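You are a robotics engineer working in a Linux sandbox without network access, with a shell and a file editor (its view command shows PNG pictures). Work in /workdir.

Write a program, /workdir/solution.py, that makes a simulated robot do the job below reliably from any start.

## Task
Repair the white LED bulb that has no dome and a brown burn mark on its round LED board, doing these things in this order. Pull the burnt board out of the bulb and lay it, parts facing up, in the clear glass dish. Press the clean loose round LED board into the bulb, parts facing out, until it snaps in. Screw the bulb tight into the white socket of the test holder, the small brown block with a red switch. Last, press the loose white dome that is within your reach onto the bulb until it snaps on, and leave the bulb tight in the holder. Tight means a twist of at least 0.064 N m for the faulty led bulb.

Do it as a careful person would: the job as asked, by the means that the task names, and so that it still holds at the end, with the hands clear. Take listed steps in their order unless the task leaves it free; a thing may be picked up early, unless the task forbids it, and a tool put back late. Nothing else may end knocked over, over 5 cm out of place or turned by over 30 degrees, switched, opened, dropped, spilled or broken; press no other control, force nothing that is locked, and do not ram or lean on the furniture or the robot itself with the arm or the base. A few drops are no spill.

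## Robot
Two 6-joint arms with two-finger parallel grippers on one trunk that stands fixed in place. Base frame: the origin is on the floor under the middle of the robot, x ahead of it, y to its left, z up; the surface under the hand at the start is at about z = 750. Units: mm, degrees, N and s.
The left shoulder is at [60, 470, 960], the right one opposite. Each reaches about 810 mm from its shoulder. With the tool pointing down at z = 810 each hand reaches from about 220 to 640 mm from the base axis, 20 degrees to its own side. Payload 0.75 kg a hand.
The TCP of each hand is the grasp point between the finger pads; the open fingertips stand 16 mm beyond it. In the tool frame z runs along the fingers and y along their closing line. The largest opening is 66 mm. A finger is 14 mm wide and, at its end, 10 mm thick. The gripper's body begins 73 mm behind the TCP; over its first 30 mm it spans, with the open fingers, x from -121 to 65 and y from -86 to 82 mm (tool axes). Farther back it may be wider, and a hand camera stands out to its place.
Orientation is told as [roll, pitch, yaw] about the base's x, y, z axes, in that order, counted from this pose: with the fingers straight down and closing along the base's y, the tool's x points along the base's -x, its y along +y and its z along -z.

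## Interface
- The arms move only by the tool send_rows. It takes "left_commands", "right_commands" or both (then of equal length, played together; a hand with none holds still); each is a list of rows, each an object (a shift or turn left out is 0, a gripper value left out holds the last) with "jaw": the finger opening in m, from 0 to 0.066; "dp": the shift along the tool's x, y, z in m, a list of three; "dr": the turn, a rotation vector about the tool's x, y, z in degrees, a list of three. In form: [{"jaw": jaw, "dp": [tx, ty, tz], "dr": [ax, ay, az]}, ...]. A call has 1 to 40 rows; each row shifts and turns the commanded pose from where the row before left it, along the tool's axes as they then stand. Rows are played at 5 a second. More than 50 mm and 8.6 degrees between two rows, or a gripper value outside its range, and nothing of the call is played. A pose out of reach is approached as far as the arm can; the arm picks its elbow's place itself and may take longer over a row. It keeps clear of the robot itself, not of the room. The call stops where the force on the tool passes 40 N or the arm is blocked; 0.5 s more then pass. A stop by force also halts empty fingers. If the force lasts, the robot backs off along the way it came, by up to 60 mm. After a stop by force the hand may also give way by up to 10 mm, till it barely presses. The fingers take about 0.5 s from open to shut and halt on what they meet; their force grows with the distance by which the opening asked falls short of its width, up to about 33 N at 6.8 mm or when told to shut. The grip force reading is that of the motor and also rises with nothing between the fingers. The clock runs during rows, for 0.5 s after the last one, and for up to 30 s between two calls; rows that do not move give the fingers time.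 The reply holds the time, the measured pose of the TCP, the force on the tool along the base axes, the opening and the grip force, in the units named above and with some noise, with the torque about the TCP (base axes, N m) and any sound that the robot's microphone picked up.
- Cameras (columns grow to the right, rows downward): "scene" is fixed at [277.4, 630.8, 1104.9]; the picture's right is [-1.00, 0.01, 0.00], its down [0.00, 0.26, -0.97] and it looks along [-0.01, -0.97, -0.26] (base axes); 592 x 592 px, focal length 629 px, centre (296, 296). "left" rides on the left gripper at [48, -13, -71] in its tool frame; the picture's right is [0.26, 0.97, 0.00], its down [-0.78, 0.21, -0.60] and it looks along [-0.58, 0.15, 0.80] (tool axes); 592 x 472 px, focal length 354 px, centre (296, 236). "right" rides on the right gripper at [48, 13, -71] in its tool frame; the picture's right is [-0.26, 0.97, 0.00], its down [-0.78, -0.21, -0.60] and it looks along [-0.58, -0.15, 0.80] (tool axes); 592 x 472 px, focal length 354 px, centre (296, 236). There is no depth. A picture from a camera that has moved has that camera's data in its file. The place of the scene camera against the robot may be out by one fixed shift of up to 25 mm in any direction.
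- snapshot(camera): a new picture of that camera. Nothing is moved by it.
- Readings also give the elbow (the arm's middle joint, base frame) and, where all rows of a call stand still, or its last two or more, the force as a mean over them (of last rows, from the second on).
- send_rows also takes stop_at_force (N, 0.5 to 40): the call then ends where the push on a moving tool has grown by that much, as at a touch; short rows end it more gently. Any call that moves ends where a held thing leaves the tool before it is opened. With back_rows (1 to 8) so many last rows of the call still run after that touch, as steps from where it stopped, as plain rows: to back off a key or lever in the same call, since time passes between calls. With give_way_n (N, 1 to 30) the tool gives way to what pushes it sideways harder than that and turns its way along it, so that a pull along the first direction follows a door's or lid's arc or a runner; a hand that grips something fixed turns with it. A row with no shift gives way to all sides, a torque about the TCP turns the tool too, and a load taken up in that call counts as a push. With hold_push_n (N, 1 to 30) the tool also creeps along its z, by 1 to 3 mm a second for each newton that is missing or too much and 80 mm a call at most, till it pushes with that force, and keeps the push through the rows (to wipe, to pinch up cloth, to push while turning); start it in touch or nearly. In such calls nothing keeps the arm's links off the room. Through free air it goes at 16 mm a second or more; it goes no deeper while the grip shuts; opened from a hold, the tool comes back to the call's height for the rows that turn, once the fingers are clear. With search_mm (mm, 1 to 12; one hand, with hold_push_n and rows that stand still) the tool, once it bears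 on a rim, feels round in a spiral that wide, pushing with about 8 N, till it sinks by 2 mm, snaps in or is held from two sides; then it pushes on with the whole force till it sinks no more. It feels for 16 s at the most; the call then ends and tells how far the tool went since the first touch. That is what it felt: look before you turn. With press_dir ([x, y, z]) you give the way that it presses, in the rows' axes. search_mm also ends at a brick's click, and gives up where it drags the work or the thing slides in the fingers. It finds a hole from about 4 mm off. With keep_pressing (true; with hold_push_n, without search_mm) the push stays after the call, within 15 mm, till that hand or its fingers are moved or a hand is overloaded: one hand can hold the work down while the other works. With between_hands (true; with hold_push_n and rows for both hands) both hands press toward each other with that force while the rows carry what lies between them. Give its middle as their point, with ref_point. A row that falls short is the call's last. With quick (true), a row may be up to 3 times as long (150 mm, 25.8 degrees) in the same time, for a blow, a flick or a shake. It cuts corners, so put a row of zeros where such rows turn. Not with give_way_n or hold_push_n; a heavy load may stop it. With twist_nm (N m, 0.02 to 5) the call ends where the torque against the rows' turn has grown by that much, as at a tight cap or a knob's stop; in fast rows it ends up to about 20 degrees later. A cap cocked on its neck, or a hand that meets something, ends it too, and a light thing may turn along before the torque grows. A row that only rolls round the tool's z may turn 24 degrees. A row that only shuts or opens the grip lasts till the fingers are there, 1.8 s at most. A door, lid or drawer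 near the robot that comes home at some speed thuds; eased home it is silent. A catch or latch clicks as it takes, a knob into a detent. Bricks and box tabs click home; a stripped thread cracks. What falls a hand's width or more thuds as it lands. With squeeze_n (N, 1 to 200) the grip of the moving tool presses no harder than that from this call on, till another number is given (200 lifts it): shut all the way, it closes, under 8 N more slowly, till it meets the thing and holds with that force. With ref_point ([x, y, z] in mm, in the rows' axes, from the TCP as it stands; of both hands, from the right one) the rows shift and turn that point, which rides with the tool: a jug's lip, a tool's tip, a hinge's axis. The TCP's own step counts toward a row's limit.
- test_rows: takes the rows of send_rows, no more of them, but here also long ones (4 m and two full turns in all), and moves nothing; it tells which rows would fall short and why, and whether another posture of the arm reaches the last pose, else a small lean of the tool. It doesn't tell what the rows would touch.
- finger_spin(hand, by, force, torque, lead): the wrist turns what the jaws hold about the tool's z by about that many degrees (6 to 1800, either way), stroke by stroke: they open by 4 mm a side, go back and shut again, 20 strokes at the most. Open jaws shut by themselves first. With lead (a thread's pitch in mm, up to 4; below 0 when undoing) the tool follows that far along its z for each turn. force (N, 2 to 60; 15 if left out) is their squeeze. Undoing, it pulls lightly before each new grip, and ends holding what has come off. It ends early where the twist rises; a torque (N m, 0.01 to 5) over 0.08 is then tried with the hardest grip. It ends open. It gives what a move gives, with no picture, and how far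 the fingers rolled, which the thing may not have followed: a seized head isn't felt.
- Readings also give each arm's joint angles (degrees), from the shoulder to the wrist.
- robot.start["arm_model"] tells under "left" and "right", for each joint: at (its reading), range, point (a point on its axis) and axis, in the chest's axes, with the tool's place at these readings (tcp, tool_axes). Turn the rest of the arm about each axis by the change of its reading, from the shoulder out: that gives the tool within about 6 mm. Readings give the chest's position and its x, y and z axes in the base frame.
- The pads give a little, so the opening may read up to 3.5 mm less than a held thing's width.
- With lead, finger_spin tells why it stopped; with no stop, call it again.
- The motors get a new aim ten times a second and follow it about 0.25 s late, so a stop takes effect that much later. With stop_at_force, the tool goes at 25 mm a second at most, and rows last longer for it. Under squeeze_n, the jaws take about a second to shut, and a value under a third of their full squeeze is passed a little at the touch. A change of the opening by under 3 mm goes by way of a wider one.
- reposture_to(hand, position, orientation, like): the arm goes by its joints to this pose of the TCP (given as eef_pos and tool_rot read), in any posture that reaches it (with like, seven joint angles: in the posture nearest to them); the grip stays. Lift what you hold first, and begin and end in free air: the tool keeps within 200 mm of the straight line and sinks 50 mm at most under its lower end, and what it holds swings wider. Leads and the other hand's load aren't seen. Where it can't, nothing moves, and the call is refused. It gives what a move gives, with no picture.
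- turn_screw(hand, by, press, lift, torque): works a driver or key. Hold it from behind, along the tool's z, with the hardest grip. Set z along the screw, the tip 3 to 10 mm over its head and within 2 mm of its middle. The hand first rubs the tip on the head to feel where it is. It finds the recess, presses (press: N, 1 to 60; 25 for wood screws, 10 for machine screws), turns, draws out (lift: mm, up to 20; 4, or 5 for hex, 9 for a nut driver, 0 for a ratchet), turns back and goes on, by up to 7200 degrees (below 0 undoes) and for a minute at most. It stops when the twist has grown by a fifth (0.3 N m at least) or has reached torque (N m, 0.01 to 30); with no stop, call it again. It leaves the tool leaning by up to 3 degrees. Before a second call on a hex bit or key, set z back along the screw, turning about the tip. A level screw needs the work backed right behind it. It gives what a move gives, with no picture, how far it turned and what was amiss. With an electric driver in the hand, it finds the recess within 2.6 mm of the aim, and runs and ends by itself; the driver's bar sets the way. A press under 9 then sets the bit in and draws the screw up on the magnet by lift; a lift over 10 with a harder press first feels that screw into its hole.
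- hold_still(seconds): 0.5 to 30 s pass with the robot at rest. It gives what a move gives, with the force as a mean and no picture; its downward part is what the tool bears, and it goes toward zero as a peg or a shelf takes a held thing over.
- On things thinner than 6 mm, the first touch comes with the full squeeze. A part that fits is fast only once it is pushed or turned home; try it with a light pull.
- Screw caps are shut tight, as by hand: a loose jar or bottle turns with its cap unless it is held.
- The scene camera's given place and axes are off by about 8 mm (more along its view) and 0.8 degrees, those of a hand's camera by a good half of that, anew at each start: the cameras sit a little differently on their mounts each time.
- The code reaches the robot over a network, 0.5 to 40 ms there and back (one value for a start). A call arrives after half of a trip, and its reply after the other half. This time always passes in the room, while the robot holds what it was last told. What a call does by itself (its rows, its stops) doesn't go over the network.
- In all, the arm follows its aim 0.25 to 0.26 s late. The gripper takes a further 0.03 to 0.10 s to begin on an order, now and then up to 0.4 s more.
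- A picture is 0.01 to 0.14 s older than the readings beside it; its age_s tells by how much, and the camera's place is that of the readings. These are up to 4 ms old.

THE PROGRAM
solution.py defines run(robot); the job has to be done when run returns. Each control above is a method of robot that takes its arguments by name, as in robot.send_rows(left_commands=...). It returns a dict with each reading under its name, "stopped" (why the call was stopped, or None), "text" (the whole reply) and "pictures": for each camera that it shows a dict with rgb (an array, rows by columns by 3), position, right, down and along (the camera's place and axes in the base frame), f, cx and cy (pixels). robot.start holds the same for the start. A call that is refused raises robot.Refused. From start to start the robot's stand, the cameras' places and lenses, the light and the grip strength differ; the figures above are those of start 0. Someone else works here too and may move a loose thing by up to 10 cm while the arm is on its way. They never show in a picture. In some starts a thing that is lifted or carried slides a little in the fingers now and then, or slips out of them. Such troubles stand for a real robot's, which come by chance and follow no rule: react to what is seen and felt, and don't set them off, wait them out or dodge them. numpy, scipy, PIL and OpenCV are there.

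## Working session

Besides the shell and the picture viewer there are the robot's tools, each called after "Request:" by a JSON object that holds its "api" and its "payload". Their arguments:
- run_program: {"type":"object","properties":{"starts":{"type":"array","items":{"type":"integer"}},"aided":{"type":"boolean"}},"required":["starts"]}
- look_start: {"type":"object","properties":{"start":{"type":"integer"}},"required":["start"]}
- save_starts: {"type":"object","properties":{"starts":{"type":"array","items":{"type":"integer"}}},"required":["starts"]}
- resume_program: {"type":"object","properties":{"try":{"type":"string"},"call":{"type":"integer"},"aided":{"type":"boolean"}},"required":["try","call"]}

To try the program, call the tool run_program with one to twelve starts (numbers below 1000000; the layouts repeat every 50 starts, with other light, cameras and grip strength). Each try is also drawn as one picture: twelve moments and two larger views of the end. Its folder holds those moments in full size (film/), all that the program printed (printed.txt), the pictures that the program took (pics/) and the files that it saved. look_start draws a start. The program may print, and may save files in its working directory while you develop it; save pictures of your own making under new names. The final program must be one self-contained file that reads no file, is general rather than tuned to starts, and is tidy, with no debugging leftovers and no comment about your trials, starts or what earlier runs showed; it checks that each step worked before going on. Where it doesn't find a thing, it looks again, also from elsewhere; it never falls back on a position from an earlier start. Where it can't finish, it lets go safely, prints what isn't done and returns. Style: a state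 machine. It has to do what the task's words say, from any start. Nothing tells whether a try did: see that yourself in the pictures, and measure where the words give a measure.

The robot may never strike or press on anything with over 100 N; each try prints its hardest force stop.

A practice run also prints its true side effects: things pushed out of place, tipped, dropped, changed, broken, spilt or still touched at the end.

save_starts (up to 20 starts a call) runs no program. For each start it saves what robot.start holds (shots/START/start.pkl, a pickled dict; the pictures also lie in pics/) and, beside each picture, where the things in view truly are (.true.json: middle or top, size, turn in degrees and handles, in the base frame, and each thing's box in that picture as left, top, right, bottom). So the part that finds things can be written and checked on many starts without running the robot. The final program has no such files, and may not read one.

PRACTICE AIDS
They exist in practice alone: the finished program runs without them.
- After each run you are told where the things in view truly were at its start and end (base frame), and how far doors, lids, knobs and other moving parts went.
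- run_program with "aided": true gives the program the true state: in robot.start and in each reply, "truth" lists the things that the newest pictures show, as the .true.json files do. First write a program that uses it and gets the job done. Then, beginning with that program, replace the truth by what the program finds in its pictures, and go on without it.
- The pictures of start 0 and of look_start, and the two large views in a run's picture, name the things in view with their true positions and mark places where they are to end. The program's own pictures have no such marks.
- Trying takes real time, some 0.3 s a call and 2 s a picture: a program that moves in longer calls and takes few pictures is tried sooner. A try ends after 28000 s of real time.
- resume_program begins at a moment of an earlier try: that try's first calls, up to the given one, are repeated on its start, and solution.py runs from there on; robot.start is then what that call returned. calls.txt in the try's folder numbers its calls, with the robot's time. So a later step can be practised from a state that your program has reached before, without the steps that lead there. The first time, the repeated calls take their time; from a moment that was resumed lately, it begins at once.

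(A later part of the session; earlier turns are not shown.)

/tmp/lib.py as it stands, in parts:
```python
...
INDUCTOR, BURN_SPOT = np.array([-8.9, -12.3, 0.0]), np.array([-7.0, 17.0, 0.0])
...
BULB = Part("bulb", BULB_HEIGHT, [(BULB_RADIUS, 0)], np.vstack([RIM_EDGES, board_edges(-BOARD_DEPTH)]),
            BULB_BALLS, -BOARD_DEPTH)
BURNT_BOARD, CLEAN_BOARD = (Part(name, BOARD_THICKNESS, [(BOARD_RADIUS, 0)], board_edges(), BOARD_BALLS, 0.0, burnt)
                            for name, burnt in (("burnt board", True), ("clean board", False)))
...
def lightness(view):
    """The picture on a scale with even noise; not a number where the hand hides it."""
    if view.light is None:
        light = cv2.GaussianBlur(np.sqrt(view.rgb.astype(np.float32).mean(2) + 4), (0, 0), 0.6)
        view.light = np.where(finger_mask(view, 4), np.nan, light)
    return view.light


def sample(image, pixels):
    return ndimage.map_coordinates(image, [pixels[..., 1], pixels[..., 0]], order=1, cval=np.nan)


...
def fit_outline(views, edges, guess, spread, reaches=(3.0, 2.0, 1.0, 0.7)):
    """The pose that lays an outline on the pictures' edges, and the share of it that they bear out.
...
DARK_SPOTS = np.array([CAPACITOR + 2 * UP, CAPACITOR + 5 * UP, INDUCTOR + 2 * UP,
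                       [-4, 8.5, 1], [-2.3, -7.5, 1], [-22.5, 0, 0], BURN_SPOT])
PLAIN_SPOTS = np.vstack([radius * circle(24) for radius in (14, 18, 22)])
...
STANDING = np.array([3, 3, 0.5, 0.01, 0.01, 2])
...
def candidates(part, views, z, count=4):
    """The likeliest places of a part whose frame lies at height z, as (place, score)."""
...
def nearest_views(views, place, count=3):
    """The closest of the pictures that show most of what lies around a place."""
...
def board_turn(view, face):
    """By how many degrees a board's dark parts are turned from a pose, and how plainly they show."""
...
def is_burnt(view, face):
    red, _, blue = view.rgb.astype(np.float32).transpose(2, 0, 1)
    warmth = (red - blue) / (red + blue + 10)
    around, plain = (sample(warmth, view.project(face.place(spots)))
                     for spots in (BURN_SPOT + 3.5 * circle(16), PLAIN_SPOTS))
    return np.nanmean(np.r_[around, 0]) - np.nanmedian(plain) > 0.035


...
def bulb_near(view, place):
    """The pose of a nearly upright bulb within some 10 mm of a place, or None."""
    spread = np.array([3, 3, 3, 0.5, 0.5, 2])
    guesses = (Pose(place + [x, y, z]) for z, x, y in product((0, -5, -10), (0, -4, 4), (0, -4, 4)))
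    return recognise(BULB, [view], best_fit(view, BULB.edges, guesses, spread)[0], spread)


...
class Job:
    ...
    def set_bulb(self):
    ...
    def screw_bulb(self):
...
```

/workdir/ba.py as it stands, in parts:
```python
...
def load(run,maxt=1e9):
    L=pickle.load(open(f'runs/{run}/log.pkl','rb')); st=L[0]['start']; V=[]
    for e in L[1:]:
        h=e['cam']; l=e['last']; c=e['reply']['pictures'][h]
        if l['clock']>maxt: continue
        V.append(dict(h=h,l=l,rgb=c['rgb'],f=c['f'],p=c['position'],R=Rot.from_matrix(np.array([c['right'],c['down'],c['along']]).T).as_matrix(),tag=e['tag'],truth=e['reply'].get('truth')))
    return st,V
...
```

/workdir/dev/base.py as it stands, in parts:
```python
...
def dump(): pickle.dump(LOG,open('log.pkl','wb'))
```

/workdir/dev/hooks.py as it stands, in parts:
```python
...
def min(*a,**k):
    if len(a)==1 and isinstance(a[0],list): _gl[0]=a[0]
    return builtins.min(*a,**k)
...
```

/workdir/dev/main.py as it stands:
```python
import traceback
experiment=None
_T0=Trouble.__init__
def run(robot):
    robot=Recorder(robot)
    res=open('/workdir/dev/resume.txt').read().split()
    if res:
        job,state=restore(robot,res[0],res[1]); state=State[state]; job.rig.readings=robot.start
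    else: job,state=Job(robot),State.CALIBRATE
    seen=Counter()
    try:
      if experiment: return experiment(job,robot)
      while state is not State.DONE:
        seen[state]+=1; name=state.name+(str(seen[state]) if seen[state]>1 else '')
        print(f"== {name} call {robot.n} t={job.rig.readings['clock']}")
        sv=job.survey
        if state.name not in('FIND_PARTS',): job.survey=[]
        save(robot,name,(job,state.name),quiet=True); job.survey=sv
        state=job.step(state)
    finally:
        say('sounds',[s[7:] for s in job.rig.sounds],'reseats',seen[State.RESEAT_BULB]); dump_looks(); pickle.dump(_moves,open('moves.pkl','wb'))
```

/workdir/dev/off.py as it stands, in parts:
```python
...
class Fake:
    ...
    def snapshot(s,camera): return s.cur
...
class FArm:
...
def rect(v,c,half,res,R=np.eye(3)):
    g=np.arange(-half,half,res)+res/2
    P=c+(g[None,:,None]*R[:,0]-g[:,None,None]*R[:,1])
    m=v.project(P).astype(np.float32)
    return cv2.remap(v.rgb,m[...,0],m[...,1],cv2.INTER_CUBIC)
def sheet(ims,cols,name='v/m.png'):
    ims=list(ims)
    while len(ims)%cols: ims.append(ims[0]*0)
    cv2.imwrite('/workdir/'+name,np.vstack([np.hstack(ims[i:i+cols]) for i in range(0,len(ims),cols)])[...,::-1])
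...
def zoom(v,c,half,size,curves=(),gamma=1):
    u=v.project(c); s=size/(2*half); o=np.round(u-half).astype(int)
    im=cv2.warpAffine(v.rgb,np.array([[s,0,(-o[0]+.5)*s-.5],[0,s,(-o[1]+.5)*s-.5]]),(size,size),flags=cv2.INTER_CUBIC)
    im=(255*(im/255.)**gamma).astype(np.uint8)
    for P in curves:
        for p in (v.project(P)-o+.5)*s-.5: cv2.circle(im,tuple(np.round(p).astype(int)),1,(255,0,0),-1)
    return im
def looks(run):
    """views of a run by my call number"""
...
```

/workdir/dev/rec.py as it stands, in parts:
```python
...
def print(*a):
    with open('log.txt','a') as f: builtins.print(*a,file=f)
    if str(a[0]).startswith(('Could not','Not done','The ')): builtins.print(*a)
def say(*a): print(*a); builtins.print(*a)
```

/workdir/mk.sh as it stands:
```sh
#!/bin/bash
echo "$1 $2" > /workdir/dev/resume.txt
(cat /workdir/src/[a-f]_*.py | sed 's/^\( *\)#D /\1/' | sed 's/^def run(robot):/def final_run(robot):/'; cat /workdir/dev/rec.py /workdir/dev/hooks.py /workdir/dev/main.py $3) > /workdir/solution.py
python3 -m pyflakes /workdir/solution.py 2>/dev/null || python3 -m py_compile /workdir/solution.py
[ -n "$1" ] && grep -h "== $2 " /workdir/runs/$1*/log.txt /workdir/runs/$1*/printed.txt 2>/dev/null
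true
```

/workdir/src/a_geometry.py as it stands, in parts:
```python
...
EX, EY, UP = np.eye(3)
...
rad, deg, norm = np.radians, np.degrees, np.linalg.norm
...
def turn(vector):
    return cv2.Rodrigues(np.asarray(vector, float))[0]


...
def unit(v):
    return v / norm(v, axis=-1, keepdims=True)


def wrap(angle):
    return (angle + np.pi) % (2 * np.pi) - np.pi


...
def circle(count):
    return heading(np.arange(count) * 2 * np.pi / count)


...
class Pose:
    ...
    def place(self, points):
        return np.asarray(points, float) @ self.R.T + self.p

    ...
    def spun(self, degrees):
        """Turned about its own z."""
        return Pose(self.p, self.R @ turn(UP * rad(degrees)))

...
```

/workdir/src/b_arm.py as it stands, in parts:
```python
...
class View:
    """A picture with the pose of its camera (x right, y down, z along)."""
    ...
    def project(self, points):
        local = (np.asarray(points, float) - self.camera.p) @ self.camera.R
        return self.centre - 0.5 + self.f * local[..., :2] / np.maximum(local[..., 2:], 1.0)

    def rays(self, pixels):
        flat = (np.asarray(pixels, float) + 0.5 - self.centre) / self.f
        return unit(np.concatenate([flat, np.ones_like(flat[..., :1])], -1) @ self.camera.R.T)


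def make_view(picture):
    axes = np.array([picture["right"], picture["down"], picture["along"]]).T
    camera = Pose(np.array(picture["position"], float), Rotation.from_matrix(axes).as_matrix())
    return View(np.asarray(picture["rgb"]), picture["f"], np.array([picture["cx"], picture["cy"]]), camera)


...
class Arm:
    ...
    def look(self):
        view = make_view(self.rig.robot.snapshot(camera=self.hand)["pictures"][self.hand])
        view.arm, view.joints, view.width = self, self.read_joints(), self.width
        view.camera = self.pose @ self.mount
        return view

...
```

Request:
{"api": "resume_program", "payload": {"try": "051_start57", "call": 128, "aided": true}}

```text
start 57: the program ran to its end; ended at 157 s after 28 calls; force stops 0; side effects: bulb is still touched; new board is still touched; picture: runs/052_start57/film.png
truly, at the start (base frame, mm): faulty led bulb middle [420.0, 0.0, 786.0], turned -90.0 degrees; faulty led board middle [420.0, 0.0, 827.0], turned -90.0 degrees; glass dish middle [420.0, -200.0, 763.0], turned -90.0 degrees; bulb test holder middle [597.0, 170.0, 775.0], turned -90.0 degrees; new led board middle [400.0, -100.0, 757.0], turned -90.0 degrees; bulb diffuser middle [410.0, 120.0, 768.0], turned -90.0 degrees; black crocodile clip middle [573.0, -89.0, 754.0], turned 176.0 degrees; green hook clip middle [589.0, -45.0, 753.0], turned 99.0 degrees; yellow hook clip middle [601.0, -43.0, 753.0], turned 96.0 degrees; red hook clip middle [615.0, -54.0, 753.0], turned 103.0 degrees; usb lead socket middle [627.0, -26.0, 754.0], turned 95.0 degrees; red lead plug middle [637.0, -55.0, 754.0], turned 104.0 degrees; green hook clip lead middle [671.0, -200.0, 752.0]; yellow hook clip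 lead middle [675.0, -197.0, 752.0]; bulb test switch middle [596.0, 136.0, 778.0], turned to -12.0 degrees (shut -12.0, open 12.0); red hook clip lead middle [684.0, -199.0, 752.0]
truly, at the end (base frame, mm): faulty led bulb middle [419.0, -2.0, 789.0], turned -89.0 degrees; faulty led board middle [422.0, -197.0, 761.0], turned -88.0 degrees; glass dish middle [420.0, -200.0, 763.0], turned -90.0 degrees; bulb test holder middle [597.0, 170.0, 775.0], turned -90.0 degrees; new led board middle [400.0, -100.0, 790.0], turned -89.0 degrees; bulb diffuser middle [410.0, 120.0, 768.0], turned -90.0 degrees; black crocodile clip middle [573.0, -89.0, 754.0], turned 176.0 degrees; green hook clip middle [589.0, -45.0, 753.0], turned 99.0 degrees; yellow hook clip middle [601.0, -43.0, 753.0], turned 96.0 degrees; red hook clip middle [615.0, -54.0, 753.0], turned 103.0 degrees; usb lead socket middle [627.0, -26.0, 754.0], turned 95.0 degrees; bulb test switch middle [596.0, 136.0, 778.0], turned to -12.0 degrees (shut -12.0, open 12.0); red lead plug middle [637.0, -55.0, 754.0], turned 104.0 degrees; green hook clip lead middle [671.0, -200.0, 752.0]; yellow hook clip lead middle [675.0, -197.0, 752.0]; red hook clip lead middle [684.0, -199.0, 752.0]
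truly, parts that move: bulb test switch turns from -12 (shut) to 12 (open) degrees: -12 at the start, -12 to -12 on the way, -12 at the end
moved clean board False [-0.8 -0.   0.2]
moved clean board False [0.2 0.1 0. ]
sounds ['pop'] reseats 0
```

```bash
cd /workdir; cat > t.py <<'E'
exec(open('dev/off.py').read())
V=looks('052_start57')
ims=[]
for n,v in V.items():
    c=list(candidates(CLEAN_BOARD,[v],752.0))
    print(n,[(p.round(),round(float(s),2)) for p,s in c][:2])
    p=c[0][0]
    pose,sup=fit_outline([v],CLEAN_BOARD.edges,Pose(p),STANDING)
    a,pl=board_turn(v,pose)
    pose2,sup2=fit_outline([v],CLEAN_BOARD.edges,pose.spun(a),STANDING,(2,1,.7))
    red,_,blue=v.rgb.astype(np.float32).transpose(2,0,1); w=(red-blue)/(red+blue+10)
    around,plain=(sample(w,v.project(pose2.place(s))) for s in (BURN_SPOT+3.5*circle(16),PLAIN_SPOTS))
    print('   ',sup,a,pl,sup2,is_burnt(v,pose2),np.nanmean(around),np.nanmedian(plain),len(nearest_views([v],p)))
    ims.append(zoom(v,pose2.p,90,400,[pose2.place(BURN_SPOT+3.5*circle(16))]))
sheet(ims[:6],3)
E
python3 t.py
```

```text
131 [(array([418., 190., 752.]), 0.42), (array([291., 375., 752.]), 0.4)]
    0.27 -12 0.12478545 0.18 False -0.045905568 -0.060044743 1
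134 [(array([ 397., -104.,  752.]), 0.67), (array([239., 369., 752.]), 0.44)]
    1.0 0 0.29894388 1.0 True 0.012326524 -0.0361268 1
137 [(array([ 397., -104.,  752.]), 0.76), (array([422.,  84., 752.]), 0.41)]
    1.0 0 0.3807835 1.0 False 0.008627245 -0.00083951803 1
140 [(array([ 398., -104.,  752.]), 0.68), (array([252., 341., 752.]), 0.44)]
    1.0 0 0.3178313 1.0 True 0.012948827 -0.02905383 1
143 [(array([ 397., -104.,  752.]), 0.76), (array([421.,  85., 752.]), 0.42)]
    1.0 0 0.36711398 1.0 False 0.004461529 -0.00091585726 1
146 [(array([ 398., -105.,  752.]), 0.67), (array([252., 336., 752.]), 0.43)]
    1.0 0 0.3278264 1.0 True 0.007355324 -0.030936606 1
156 [(array([433., -96., 752.]), 0.27), (array([ 413., -106.,  752.]), 0.27)]
    0.05 102 0.04118389 0.04 False -0.059704386 -0.045518152 1
```

View /workdir/v/m.png

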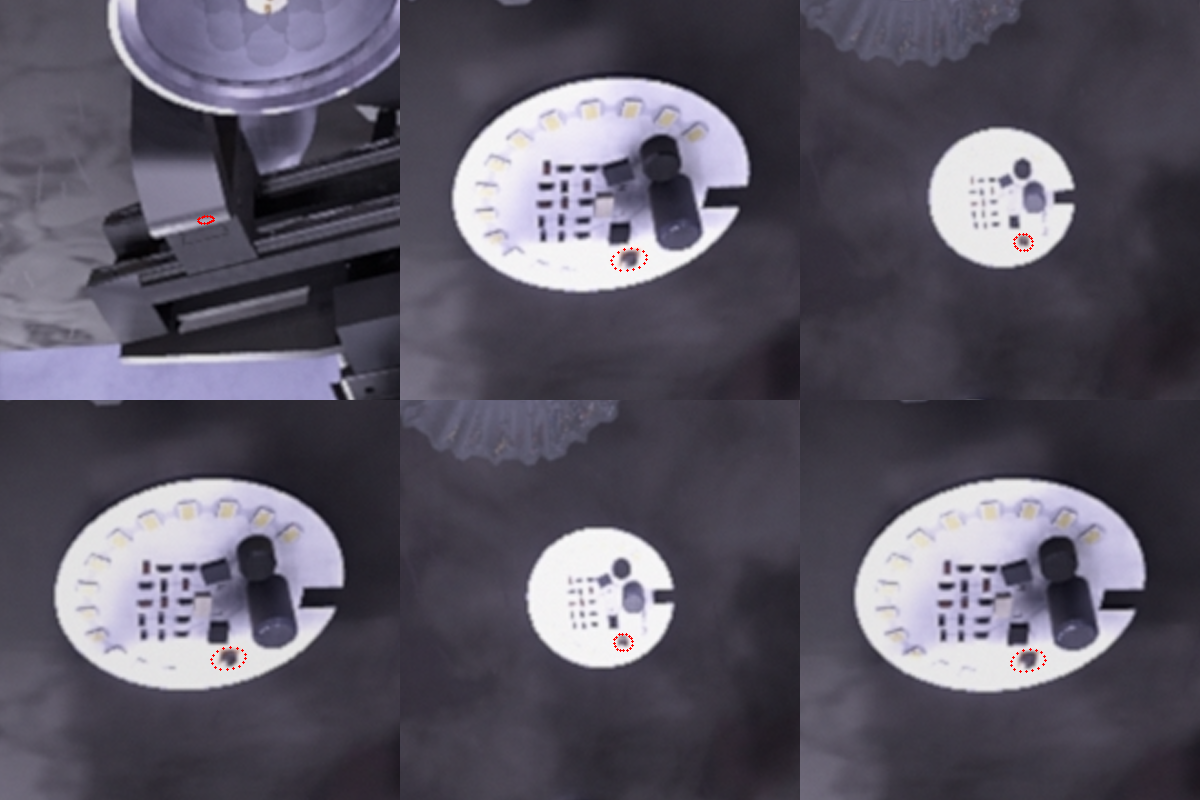

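```bash
cd /workdir; ls shots | head -50 | tr '\n' ' '; ls shots/0 shots/0/pics; ls -d runs/*/pics | tr '\n' ' '; python3 - <<'E'
import json
d=json.load(open('/workdir/shots/0/pics/000_right.true.json')) if __import__('os').path.exists('/workdir/shots/0/pics/000_right.true.json') else None
print(str(d)[:600])
E
```

```text
0 1 10 11 12 13 14 15 16 17 18 19 2 20 21 22 23 24 25 26 27 28 29 3 30 31 32 33 34 35 36 37 38 39 4 5 6 7 8 9 shots/0:
pics
start.pkl

shots/0/pics:
000_left.json
000_left.png
000_left.true.json
000_right.json
000_right.png
000_right.true.json
000_scene.json
000_scene.png
000_scene.true.json
runs/002_start1/pics runs/052_start57/pics {'time_s': 0.0, 'things': [{'name': 'faulty led bulb', 'centre': [320.0, -50.0, 786.0], 'size': [58.0, 57.0, 73.0], 'yaw': -90.0, 'tilt': 0, 'foot_top_z': [750.0, 823.0]}, {'name': 'faulty led board', 'centre': [320.0, -50.0, 827.0], 'size': [53.0, 52.0, 14.0], 'yaw': -90.0, 'tilt': 0, 'foot_top_z': [820.0, 834.0]}, {'name': 'glass dish', 'centre': [320.0, -250.0, 763.0], 'size': [92.0, 90.0, 25.0], 'yaw': -90.0, 'tilt': 0, 'foot_top_z': [750.0, 775.0]}, {'name': 'bulb test holder', 'centre': [497.0, 120.0, 775.0], 'size': [129.0, 68.0, 50.0], 'yaw': -90.0, 'tilt': 0, 'foot_top_z': [750.0, 800
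```

```bash
cd /workdir; cat > t.py <<'E'
exec(open('dev/off.py').read())
import json
out=[]
for s in range(40):
    st=pickle.load(open(f'shots/{s}/start.pkl','rb'))
    for cam in('left','right'):
        T={t['name']:t for t in json.load(open(f'shots/{s}/pics/000_{cam}.true.json'))['things']}
        for name,z in(('faulty led board',821.8),('new led board',752)):
            if name not in T: continue
            t=T[name]; box=[v for k,v in t.items() if 'box' in k][0]
            v=make_view(st['pictures'][cam]); v.light=cv2.GaussianBlur(np.sqrt(v.rgb.astype(np.float32).mean(2)+4),(0,0),.6)
            if min(box[:2])<5 or box[2]>587 or box[3]>467: continue
            c=np.array([(box[0]+box[2])/2,(box[1]+box[3])/2]); r=v.rays(c); w=unit(np.array(t['centre'])-v.camera.p)
            v.camera=Pose(v.camera.p,turn(np.cross(r,w))@v.camera.R)
            part=BULB if z>800 else CLEAN_BOARD
            g=Pose(np.r_[t['centre'][:2],z+(1.2 if z>800 else 0)])
            pose,sup=fit_outline([v],part.edges,g,np.array([3,3,3,.5,.5,2]))
            face=pose@Pose(part.face*UP); a,pl=board_turn(v,face)
            pose,sup=fit_outline([v],part.edges,pose.spun(a),np.array([3,3,3,.5,.5,2]),(2,1,.7))
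            if sup>.6 and pl>.1: out.append((s,cam,z>800,v,pose@Pose(part.face*UP)))
print(len(out),sum(o[2] for o in out))
pickle.dump(out,open('/tmp/burn.pkl','wb'))
B=[o for o in out if o[2]][:24]; C=[o for o in out if not o[2]][:16]
sheet([rect(o[3],o[4].p,30,0.4,o[4].R) for o in B+C],8)
E
python3 t.py
```

```text
Traceback (most recent call last):
  File "/workdir/t.py", line 10, in <module>
    t=T[name]; box=[v for k,v in t.items() if 'box' in k][0]
                   ~~~~~~~~~~~~~~~~~~~~~~~~~~~~~~~~~~~~~~^^^
IndexError: list index out of range
```

View /workdir/v/m.png

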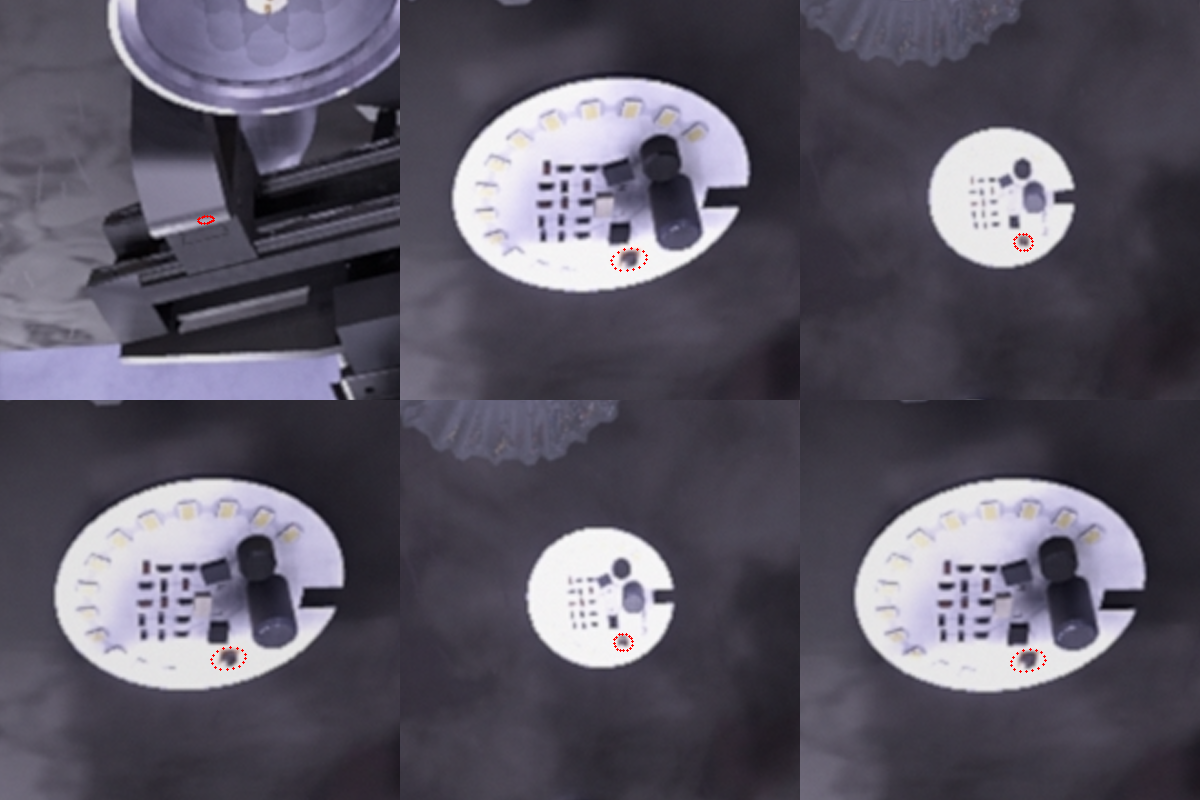

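```bash
cd /workdir; python3 - <<'E'
import json
d=json.load(open('/workdir/shots/0/pics/000_right.true.json')); print(d.keys()); 
for k in d:
    if k not in('things','time_s'): print(k,str(d[k])[:300])
E
```

```text
dict_keys(['time_s', 'things'])
```

```bash
cd /workdir; python3 - <<'E'
import json
for c in('right','left','scene'):
    d=json.load(open(f'/workdir/shots/3/pics/000_{c}.true.json'))
    print(c,[t for t in d['things'] if 'board' in t['name']])
E
```

```text
right [{'name': 'faulty led board', 'centre': [420.0, 50.0, 827.0], 'size': [53.0, 52.0, 14.0], 'yaw': -90.0, 'tilt': 0, 'foot_top_z': [820.0, 834.0]}, {'name': 'new led board', 'centre': [400.0, -50.0, 757.0], 'size': [53.0, 52.0, 14.0], 'yaw': -90.0, 'tilt': 0, 'foot_top_z': [750.0, 764.0], 'box': [384, 0, 468, 48]}]
left [{'name': 'faulty led board', 'centre': [420.0, 50.0, 827.0], 'size': [53.0, 52.0, 14.0], 'yaw': -90.0, 'tilt': 0, 'foot_top_z': [820.0, 834.0], 'box': [152, 88, 204, 140]}, {'name': 'new led board', 'centre': [400.0, -50.0, 757.0], 'size': [53.0, 52.0, 14.0], 'yaw': -90.0, 'tilt': 0, 'foot_top_z': [750.0, 764.0], 'box': [85, 20, 134, 73]}]
scene [{'name': 'faulty led board', 'centre': [420.0, 50.0, 827.0], 'size': [53.0, 52.0, 14.0], 'yaw': -90.0, 'tilt': 0, 'foot_top_z': [820.0, 834.0], 'box': [220, 391, 266, 412]}, {'name': 'new led board', 'centre': [400.0, -50.0, 757.0], 'size': [53.0, 52.0, 14.0], 'yaw': -90.0, 'tilt': 0, 'foot_top_z': [750.0, 764.0], 'box': [260, 408, 290, 428]}]
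```

```bash
cd /workdir; sed -i "s/if name not in T: continue/if 'box' not in T.get(name,{}): continue/" t.py; python3 t.py
```

```text
45 15
```

View /workdir/v/m.png

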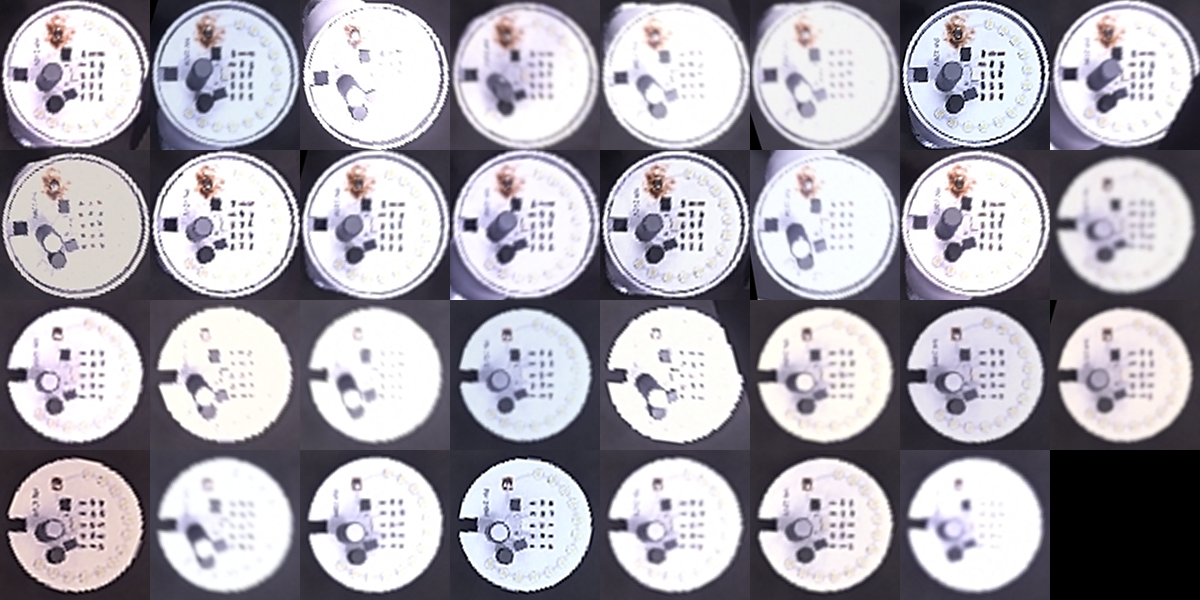

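```bash
cd /workdir; cat > t.py <<'E'
exec(open('dev/off.py').read())
out=pickle.load(open('/tmp/burn.pkl','rb'))
V=looks('052_start57')
for n in(134,137,140,146):
    v=V[n]; pose,sup=fit_outline([v],CLEAN_BOARD.edges,Pose(np.array([397.5,-104,752])),STANDING); out.append((57,'r',False,v,pose))
def sc(v,face):
    red,_,blue=v.rgb.astype(np.float32).transpose(2,0,1); w=(red-blue)/(red+blue+10)
    S=lambda s:sample(w,v.project(face.place(s)))
    a=np.nanmean(S(BURN_SPOT+3.5*circle(16))); a2=np.nanmean(S(BURN_SPOT+4.2*circle(16))); p=S(PLAIN_SPOTS); o=S(BURN_SPOT+8*circle(16))
    return a-np.nanmedian(p),a-np.nanpercentile(p,75),a-np.nanmedian(o),a2-np.nanpercentile(p,75),a2-max(np.nanmedian(o),np.nanmedian(p))
for b in(True,False):
    A=np.array([sc(o[3],o[4]) for o in out if o[2]==b])*100
    print(b); print(np.sort(A,0)[:5].T if b else np.sort(A,0)[-6:].T)
E
python3 t.py
```

```text
True
[[2.98 6.28 6.94 8.   8.11]
 [2.95 6.2  6.85 7.82 7.98]
 [2.98 6.23 7.1  8.03 8.05]
 [2.43 5.39 6.18 6.68 7.65]
 [2.46 5.49 6.21 6.75 7.83]]
False
[[1.27 1.37 1.45 3.83 4.18 4.84]
 [0.75 0.86 0.86 1.18 1.69 1.78]
 [1.59 1.61 1.66 1.76 2.   2.42]
 [0.1  0.19 0.32 0.52 0.79 1.01]
 [0.37 0.45 0.52 0.75 1.   1.09]]
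```

```bash
cd /workdir; cat > t2.py <<'E'
import pickle,glob,sys,numpy as np
for d in sorted(glob.glob('runs/0[45]*')):
    try: L=pickle.load(open(d+'/looks.pkl','rb'))
    except Exception: continue
    if not L or L[0]['n']>10: continue
    last={}; ev=[]; st={}
    marks=[(int(l.split()[3]),l.split()[1]) for l in open(d+'/log.txt') if l.startswith('==')]
    for x in L:
        state=[m for c,m in marks if c<=x['n']][-1]
        for k,t in x['T'].items():
            c=np.array(t['centre'])
            if k in last and np.linalg.norm((c-last[k])[:2])>8:
                expected=(k=='faulty led board' and state[:3] in('LAY',)) or (k=='new led board' and state[:3] in('PRE','SCR','RES','SET')) or (k=='faulty led bulb' and state[:3] in('SCR','SET','RES')) or (k=='bulb diffuser' and state.startswith('PRESS_D'))
                if not expected: ev.append((state,k,(c-last[k]).round().tolist()))
            last[k]=c
    if ev: print(d,ev[:4])
print('done')
E
python3 t2.py; grep -h "in socket" runs/051_start5[59]/log.txt; grep -h "depth" runs/051*/log.txt | cut -c1-100
```

```text
done
  in socket [-1.4 -0.7 -9.5] [-0.   0.1] faubulb=[545.0, 200.0, 808.0] t0 y-9.0
  in socket [-1.4 -0.6 -8.9] [-0.1  0.1] faubulb=[545.0, 200.0, 808.0] t0 y-9.0
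  in socket [ 0.6 -0.   0.6] [0.  0.1] faubulb=[547.0, 200.0, 818.0] t0 y-8.0
  in socket [ 1.   0.4 -9.1] [-0.1 -0.1] faubulb=[598.0, 250.0, 808.0] t0 y-70.0
  in socket [ 0.9  0.3 -9.4] [-0.1 -0.1] faubulb=[598.0, 250.0, 808.0] t0 y-70.0
  in socket [ 0.2 -0.4  0. ] [-0.1 -0.1] faubulb=[597.0, 250.0, 818.0] t0 y-70.0
  depth -0.6512759806525992 faubulb=[597.0, 199.0, 819.0] t2 y-70.0
  depth -1.1821524648155446 faubulb=[497.0, 200.0, 818.0] t0 y-9.0
  depth 0.26716964828358414 faubulb=[597.0, 250.0, 818.0] t0 y-68.0
  depth 0.10067413159890748 faubulb=[547.0, 250.0, 818.0] t0 y-9.0
  depth 6.334319548224812 faubulb=[546.0, 199.0, 812.0] t5 y-9.0
  depth -1.5065233689592787 faubulb=[498.0, 149.0, 819.0] t3 y-8.0
  depth -0.13238181711108155 faubulb=[497.0, 200.0, 818.0] t0 y-14.0
  depth 0.09980024573758328 faubulb=[596.0, 249.0, 818.0] t3 y-66.0
  depth -1.144273287723081 faubulb=[548.0, 248.0, 819.0] t3 y-66.0
  depth 0.18519182789430033 faubulb=[547.0, 200.0, 818.0] t0 y-70.0
  depth -0.5941003813709358 faubulb=[497.0, 150.0, 818.0] t0 y-10.0
```

```bash
cd /workdir; cat > t2.py <<'E'
import pickle,glob,sys,numpy as np
from collections import Counter
C=Counter(); S=[]
for d in sorted(glob.glob('runs/0[45]*')):
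    try: L=pickle.load(open(d+'/looks.pkl','rb'))
    except Exception: continue
    if not L or L[0]['n']>10: continue
    T=L[19]['T']
    if 'glass dish' not in T: continue
    b=np.array(T['faulty led bulb']['centre'])
    C[tuple(tuple(((np.array(T[k]['centre'])-b)[:2]/5).round()*5) for k in('new led board','bulb diffuser','glass dish','bulb test holder'))]+=1
    mx=[]
    for l in open(d+'/log.txt'):
        if l.startswith('  load'):
            a=l.replace('[',' ').replace(']',' ').split(); p=np.array(a[1:4],float); r=np.array(a[4:7],float); mx.append((round(np.linalg.norm(p),1),round(np.linalg.norm(r))))
    S.append((d[5:],[m for m in mx if m[0]>2.8 or m[1]>3]))
print(C); print(len(S)); print([s for s in S if s[1]])
E
python3 t2.py
```

```text
Counter({((np.float64(-20.0), np.float64(-100.0)), (np.float64(-10.0), np.float64(120.0)), (np.float64(0.0), np.float64(-200.0)), (np.float64(175.0), np.float64(170.0))): 42})
42
[('041_start2', [(np.float64(4.8), 2), (np.float64(0.8), 6), (np.float64(0.5), 6)]), ('045_start1', [(np.float64(4.1), 1)]), ('046_start42', [(np.float64(4.7), 4), (np.float64(5.9), 1)]), ('048_start16', [(np.float64(1.0), 4)]), ('048_start19', [(np.float64(1.4), 5), (np.float64(3.2), 2), (np.float64(3.1), 3)]), ('048_start22', [(np.float64(4.3), 10)]), ('051_start56', [(np.float64(1.8), 9)]), ('051_start59', [(np.float64(7.4), 5)]), ('051_start62', [(np.float64(0.8), 8)])]
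```

```bash
cd /workdir; cat > dev/x1.py <<'E'
def experiment(job,robot):
    left=job.left
    mv=left.move; ca=job.space.carry
    def carry(arm,goal):
        job.look(left); job.look(job.right); robot.snapshot(camera='scene'); ca(arm,goal); job.look(left); robot.snapshot(camera='scene')
    job.space.carry=carry
    job.set_bulb()
    try: job.screw_bulb()
    except Trouble as t: say(t)
E
./mk.sh 051_start58 SET_BULB dev/x1.py
```

```text
== SET_BULB call 171 t=169.6
```

Request:
{"api": "resume_program", "payload": {"try": "051_start58", "call": 171, "aided": true}}

```text
start 58: the program ran to its end; ended at 228 s after 60 calls; force stops 0; side effects: none; picture: runs/053_start58/film.png
truly, at the start (base frame, mm): faulty led bulb middle [320.0, 0.0, 786.0], turned -90.0 degrees; faulty led board middle [320.0, 0.0, 827.0], turned -90.0 degrees; glass dish middle [320.0, -200.0, 763.0], turned -90.0 degrees; bulb test holder middle [497.0, 170.0, 775.0], turned -90.0 degrees; bulb diffuser middle [310.0, 120.0, 768.0], turned -90.0 degrees; new led board middle [300.0, -100.0, 757.0], turned -90.0 degrees; bulb test switch middle [496.0, 136.0, 778.0], turned to -12.0 degrees (shut -12.0, open 12.0); black crocodile clip middle [473.0, -89.0, 754.0], turned 176.0 degrees; green hook clip middle [489.0, -45.0, 753.0], turned 99.0 degrees; yellow hook clip middle [501.0, -43.0, 753.0], turned 96.0 degrees; red hook clip middle [515.0, -54.0, 753.0], turned 103.0 degrees; bulb test holder cord middle [491.0, 279.0, 767.0]; hot air wand middle [574.0, 210.0, 780.0], turned 90.0 degrees; red lead plug middle [537.0, -55.0, 754.0], turned 104.0 degrees; usb lead socket middle [527.0, -26.0, 754.0], turned 95.0 degrees; green hook clip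 lead middle [571.0, -200.0, 752.0]
truly, at the end (base frame, mm): faulty led bulb middle [497.0, 200.0, 816.0], turned 132.0 degrees; faulty led board middle [324.0, -199.0, 761.0], turned -87.0 degrees; glass dish middle [320.0, -200.0, 763.0], turned -90.0 degrees; bulb test holder middle [497.0, 170.0, 775.0], turned -90.0 degrees; new led board middle [497.0, 200.0, 857.0], turned 136.0 degrees; bulb test switch middle [496.0, 136.0, 778.0], turned to -12.0 degrees (shut -12.0, open 12.0); hot air wand middle [574.0, 210.0, 780.0], turned 90.0 degrees; bulb test holder cord middle [491.0, 279.0, 767.0]; bulb test holder plug middle [515.0, 352.0, 781.0], turned 0.0 degrees; bulb diffuser middle [310.0, 120.0, 768.0], turned -90.0 degrees; yellow hook clip middle [501.0, -43.0, 753.0], turned 96.0 degrees; green hook clip middle [489.0, -45.0, 753.0], turned 99.0 degrees; red hook clip middle [515.0, -54.0, 753.0], turned 103.0 degrees; black crocodile clip middle [473.0, -89.0, 754.0], turned 176.0 degrees; driver chip middle [483.0, -520.0, 751.0], turned -50.0 degrees; red tester clip middle [534.0, -398.0, 755.0], turned -98.0 degrees
truly, parts that move: bulb test switch turns from -12 (shut) to 12 (open) degrees: -12 at the start, -12 to -12 on the way, -12 at the end; white cupboard door turns from 0 (shut) to 100 (open) degrees: 0 at the start, 0 to 0 on the way, 0 at the end
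the bulb does not show in the socket
sounds ['pop', 'snap'] reseats 0
```

```bash
cd /workdir; ls runs/053_start58/pics | grep png | tr '\n' ' '; python3 - <<'E'
import cv2,glob,numpy as np
fs=sorted(glob.glob('/workdir/runs/053_start58/pics/*.png'))
fs=[f for f in fs if '/000' not in f][:9]
ims=[cv2.resize(cv2.imread(f),(440,352)) for f in fs]
while len(ims)%3: ims.append(ims[0]*0)
cv2.imwrite('/workdir/v/m.png',np.vstack([np.hstack(ims[i:i+3]) for i in range(0,len(ims),3)]))
E
```

```text
199_left.png 201_right.png 202_scene.png 205_left.png 206_scene.png 236_left.png 250_left.png 260_left.png 
```

View /workdir/v/m.png

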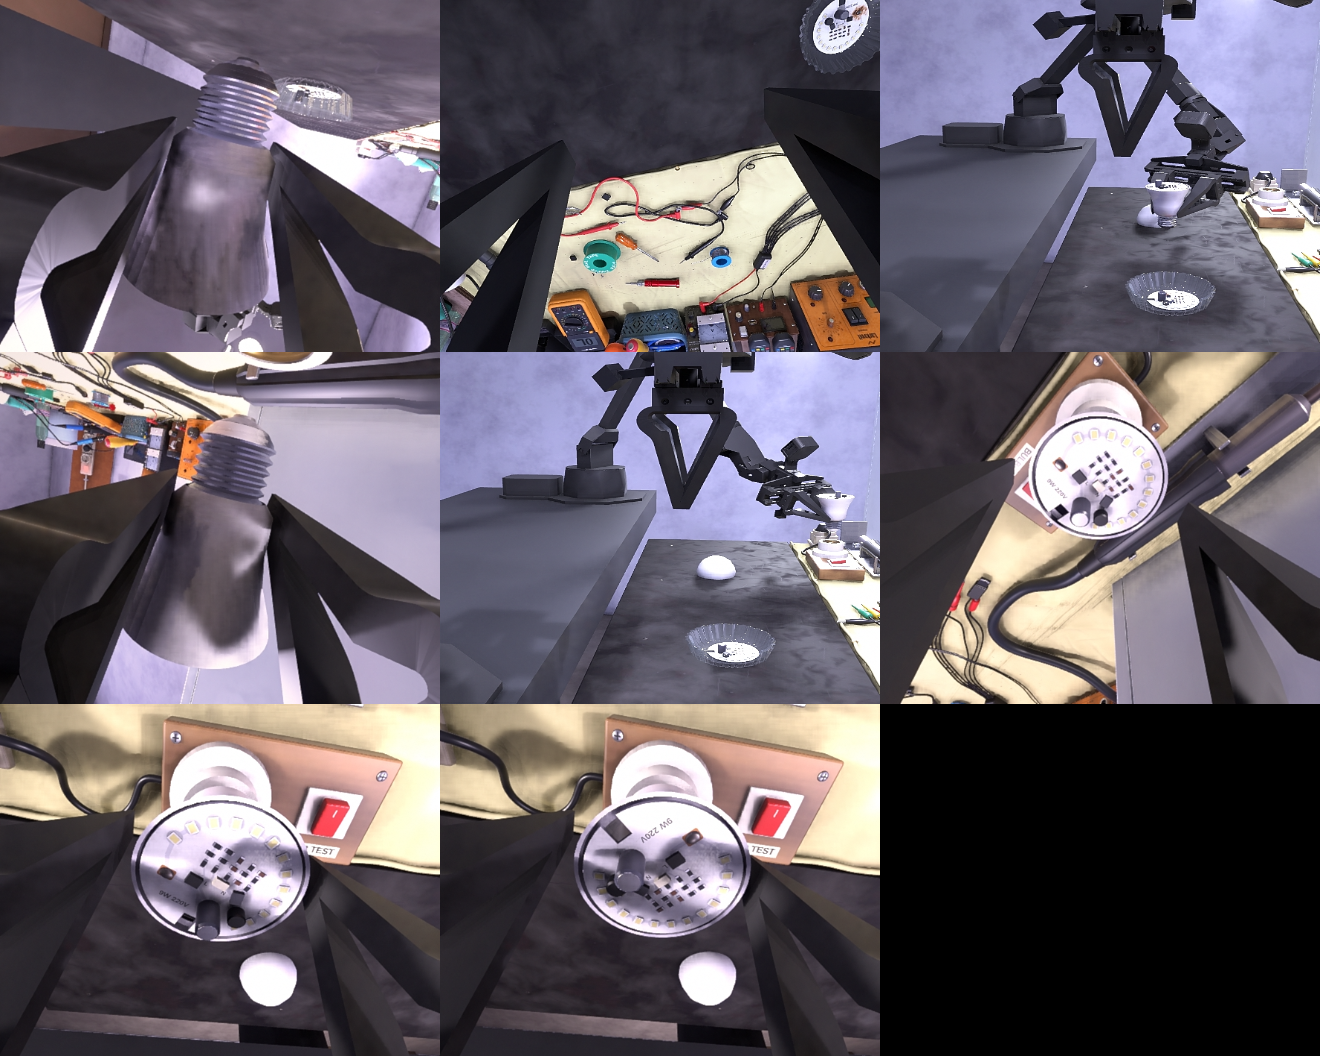

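```bash
cd /workdir; for s in 52 62 56; do grep -h "depth\|in socket\|stroke\|tight\|Could" runs/051_start$s/log.txt | cut -c1-110; echo; done; cat > t.py <<'E'
exec(open('dev/off.py').read())
import os
d='runs/053_start58'; L=pickle.load(open(d+'/looks.pkl','rb')); fs=sorted(f for f in glob.glob(d+'/pics/*.png') if 'scene' not in f)
V=[]
for x,f in zip(L,fs):
    a=FArm(); a.mount=Pose(*x['mount']); V.append(View(cv2.imread(f)[...,::-1].copy(),x['f'],x['centre'],Pose(*x['camera']),a,x['joints'],x['width'],x['cover']))
g=bulb_near(V[3],np.array([497,197,854.])); print(g.p)
out=pickle.load(open('/tmp/burn.pkl','rb'))
for v in V[4:]:
    pose,sup=fit_outline([v],BULB.edges,g,np.array([2,2,2,.5,.5,2])); face=pose@Pose(BULB.face*UP); a,pl=board_turn(v,face)
    pose2,sup2=fit_outline([v],BULB.edges,pose.spun(a),np.array([2,2,2,.5,.5,2]),(2,1,.7))
    print(pose.p,sup,a,pl,sup2,pose2.yaw); out.append((58,'l',False,v,pose2@Pose(BULB.face*UP)))
pickle.dump(out,open('/tmp/turn.pkl','wb'))
E
python3 t.py
```

```text
  depth -1.1821524648155446 faubulb=[497.0, 200.0, 818.0] t0 y-9.0
  in socket [-0.1 -0.2  0.5] [-0.1 -0.1] faubulb=[497.0, 200.0, 818.0] t0 y-9.0
stroke: the bulb turned 107 degrees, twist 0.00 N m -117.0
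stroke: the bulb turned 107 degrees, twist 0.00 N m 136.0
stroke: the bulb turned 106 degrees, twist 0.00 N m 30.0
stroke: the bulb turned 107 degrees, twist 0.00 N m -76.0
stroke: the bulb turned 107 degrees, twist 0.00 N m 176.0
Could not screw the bulb tight: the bulb does not show in the socket.
  in socket [-0.2 -0.3 -4.9] [-0.2 -0.1] faubulb=[497.0, 200.0, 813.0] t0 y69.0
stroke: the bulb turned 20 degrees, twist 0.28 N m 48.0
stroke: the bulb turned -3 degrees, twist 0.27 N m 48.0
  tight [-0.2 -0.3 -5. ] faubulb=[497.0, 200.0, 812.0] t0 y48.0

  depth -0.5941003813709358 faubulb=[497.0, 150.0, 818.0] t0 y-10.0
  in socket [ 0.3 -0.3 -0.2] [-0. -0.] faubulb=[497.0, 150.0, 818.0] t0 y-10.0
stroke: the bulb turned 107 degrees, twist 0.00 N m -118.0
stroke: the bulb turned 106 degrees, twist 0.00 N m 135.0
stroke: the bulb turned 105 degrees, twist 0.00 N m 30.0
stroke: the bulb turned 107 degrees, twist 0.00 N m -77.0
stroke: the bulb turned 107 degrees, twist 0.00 N m 176.0
stroke: the bulb turned 30 degrees, twist 0.23 N m 147.0
stroke: the bulb turned -1 degrees, twist 0.22 N m 147.0
  tight [ 0.1 -0.5 -5.1] faubulb=[497.0, 150.0, 812.0] t0 y147.0

  depth -1.5065233689592787 faubulb=[498.0, 149.0, 819.0] t3 y-8.0
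  in socket [-0.1 -0.4  0.4] [-0.5 -0.2] faubulb=[497.0, 150.0, 818.0] t0 y-8.0
stroke: the bulb turned 111 degrees, twist 0.00 N m -119.0
stroke: the bulb turned 106 degrees, twist 0.00 N m 135.0
stroke: the bulb turned 107 degrees, twist 0.00 N m 28.0
stroke: the bulb turned 107 degrees, twist 0.00 N m -80.0
stroke: the bulb turned 107 degrees, twist 0.00 N m 173.0
stroke: the bulb turned 1 degrees, twist 0.13 N m 172.0
stroke: the bulb turned 0 degrees, twist 0.17 N m 172.0
  tight [-0.3 -0.3 -5.3] faubulb=[497.0, 150.0, 812.0] t0 y172.0

[493.91 201.21 855.09]
[493.41 200.61 854.14] 0.7418032786885246 -105 0.18155712 0.7644628099173554 -24.544385961820367
[493.56 200.71 853.06] 0.6639676113360324 147 0.10364181 0.7061224489795919 -131.81464617503
```

```bash
cd /workdir; cat > t.py <<'E'
exec(open('dev/off.py').read())
out=pickle.load(open('/tmp/turn.pkl','rb'))
def bt(view,face,mm,spots=DARK_SPOTS):
    light=lightness(view)**2
    if mm:
        size=int(mm*view.f/norm(face.p-view.camera.p))|1
        ref=ndimage.grey_closing(np.nan_to_num(light),size=size); light=light/np.maximum(ref,1); base=1
    else: base=np.nanpercentile(sample(light, view.project(face.place(PLAIN_SPOTS))),70)
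    turns=np.arange(-180,180,3)
    s=sample(light,view.project([face.spun(a).place(spots) for a in turns]))
    dark=np.nan_to_num(1-np.minimum(s/base,1),nan=.15).mean(1)
    best=turns[ndimage.gaussian_filter1d(dark,1.5,mode='wrap').argmax()]
    return best,dark.max()-dark[np.abs(wrap(rad(turns-best)))>rad(25)].max()
for mm in(0,8,10,13,16):
    A=np.array([bt(o[3],o[4],mm) for o in out]); print(mm,np.abs(A[:,0]).max(),np.sort(A[:,1])[:8],np.median(A[:,1]),A[-2:,1])
E
python3 t.py
```

```text
0 3.0 [0.1  0.17 0.18 0.22 0.24 0.25 0.25 0.25] 0.3186321258544922 [0.18 0.1 ]
8 3.0 [0.05 0.16 0.16 0.17 0.18 0.2  0.21 0.22] 0.2904932498931885 [0.18 0.05]
10 3.0 [0.11 0.17 0.18 0.22 0.23 0.24 0.24 0.25] 0.31094086170196533 [0.18 0.11]
13 3.0 [0.1  0.17 0.17 0.22 0.24 0.25 0.25 0.25] 0.3187786340713501 [0.17 0.1 ]
16 3.0 [0.1  0.17 0.17 0.22 0.24 0.25 0.25 0.25] 0.31826892495155334 [0.17 0.1 ]
```

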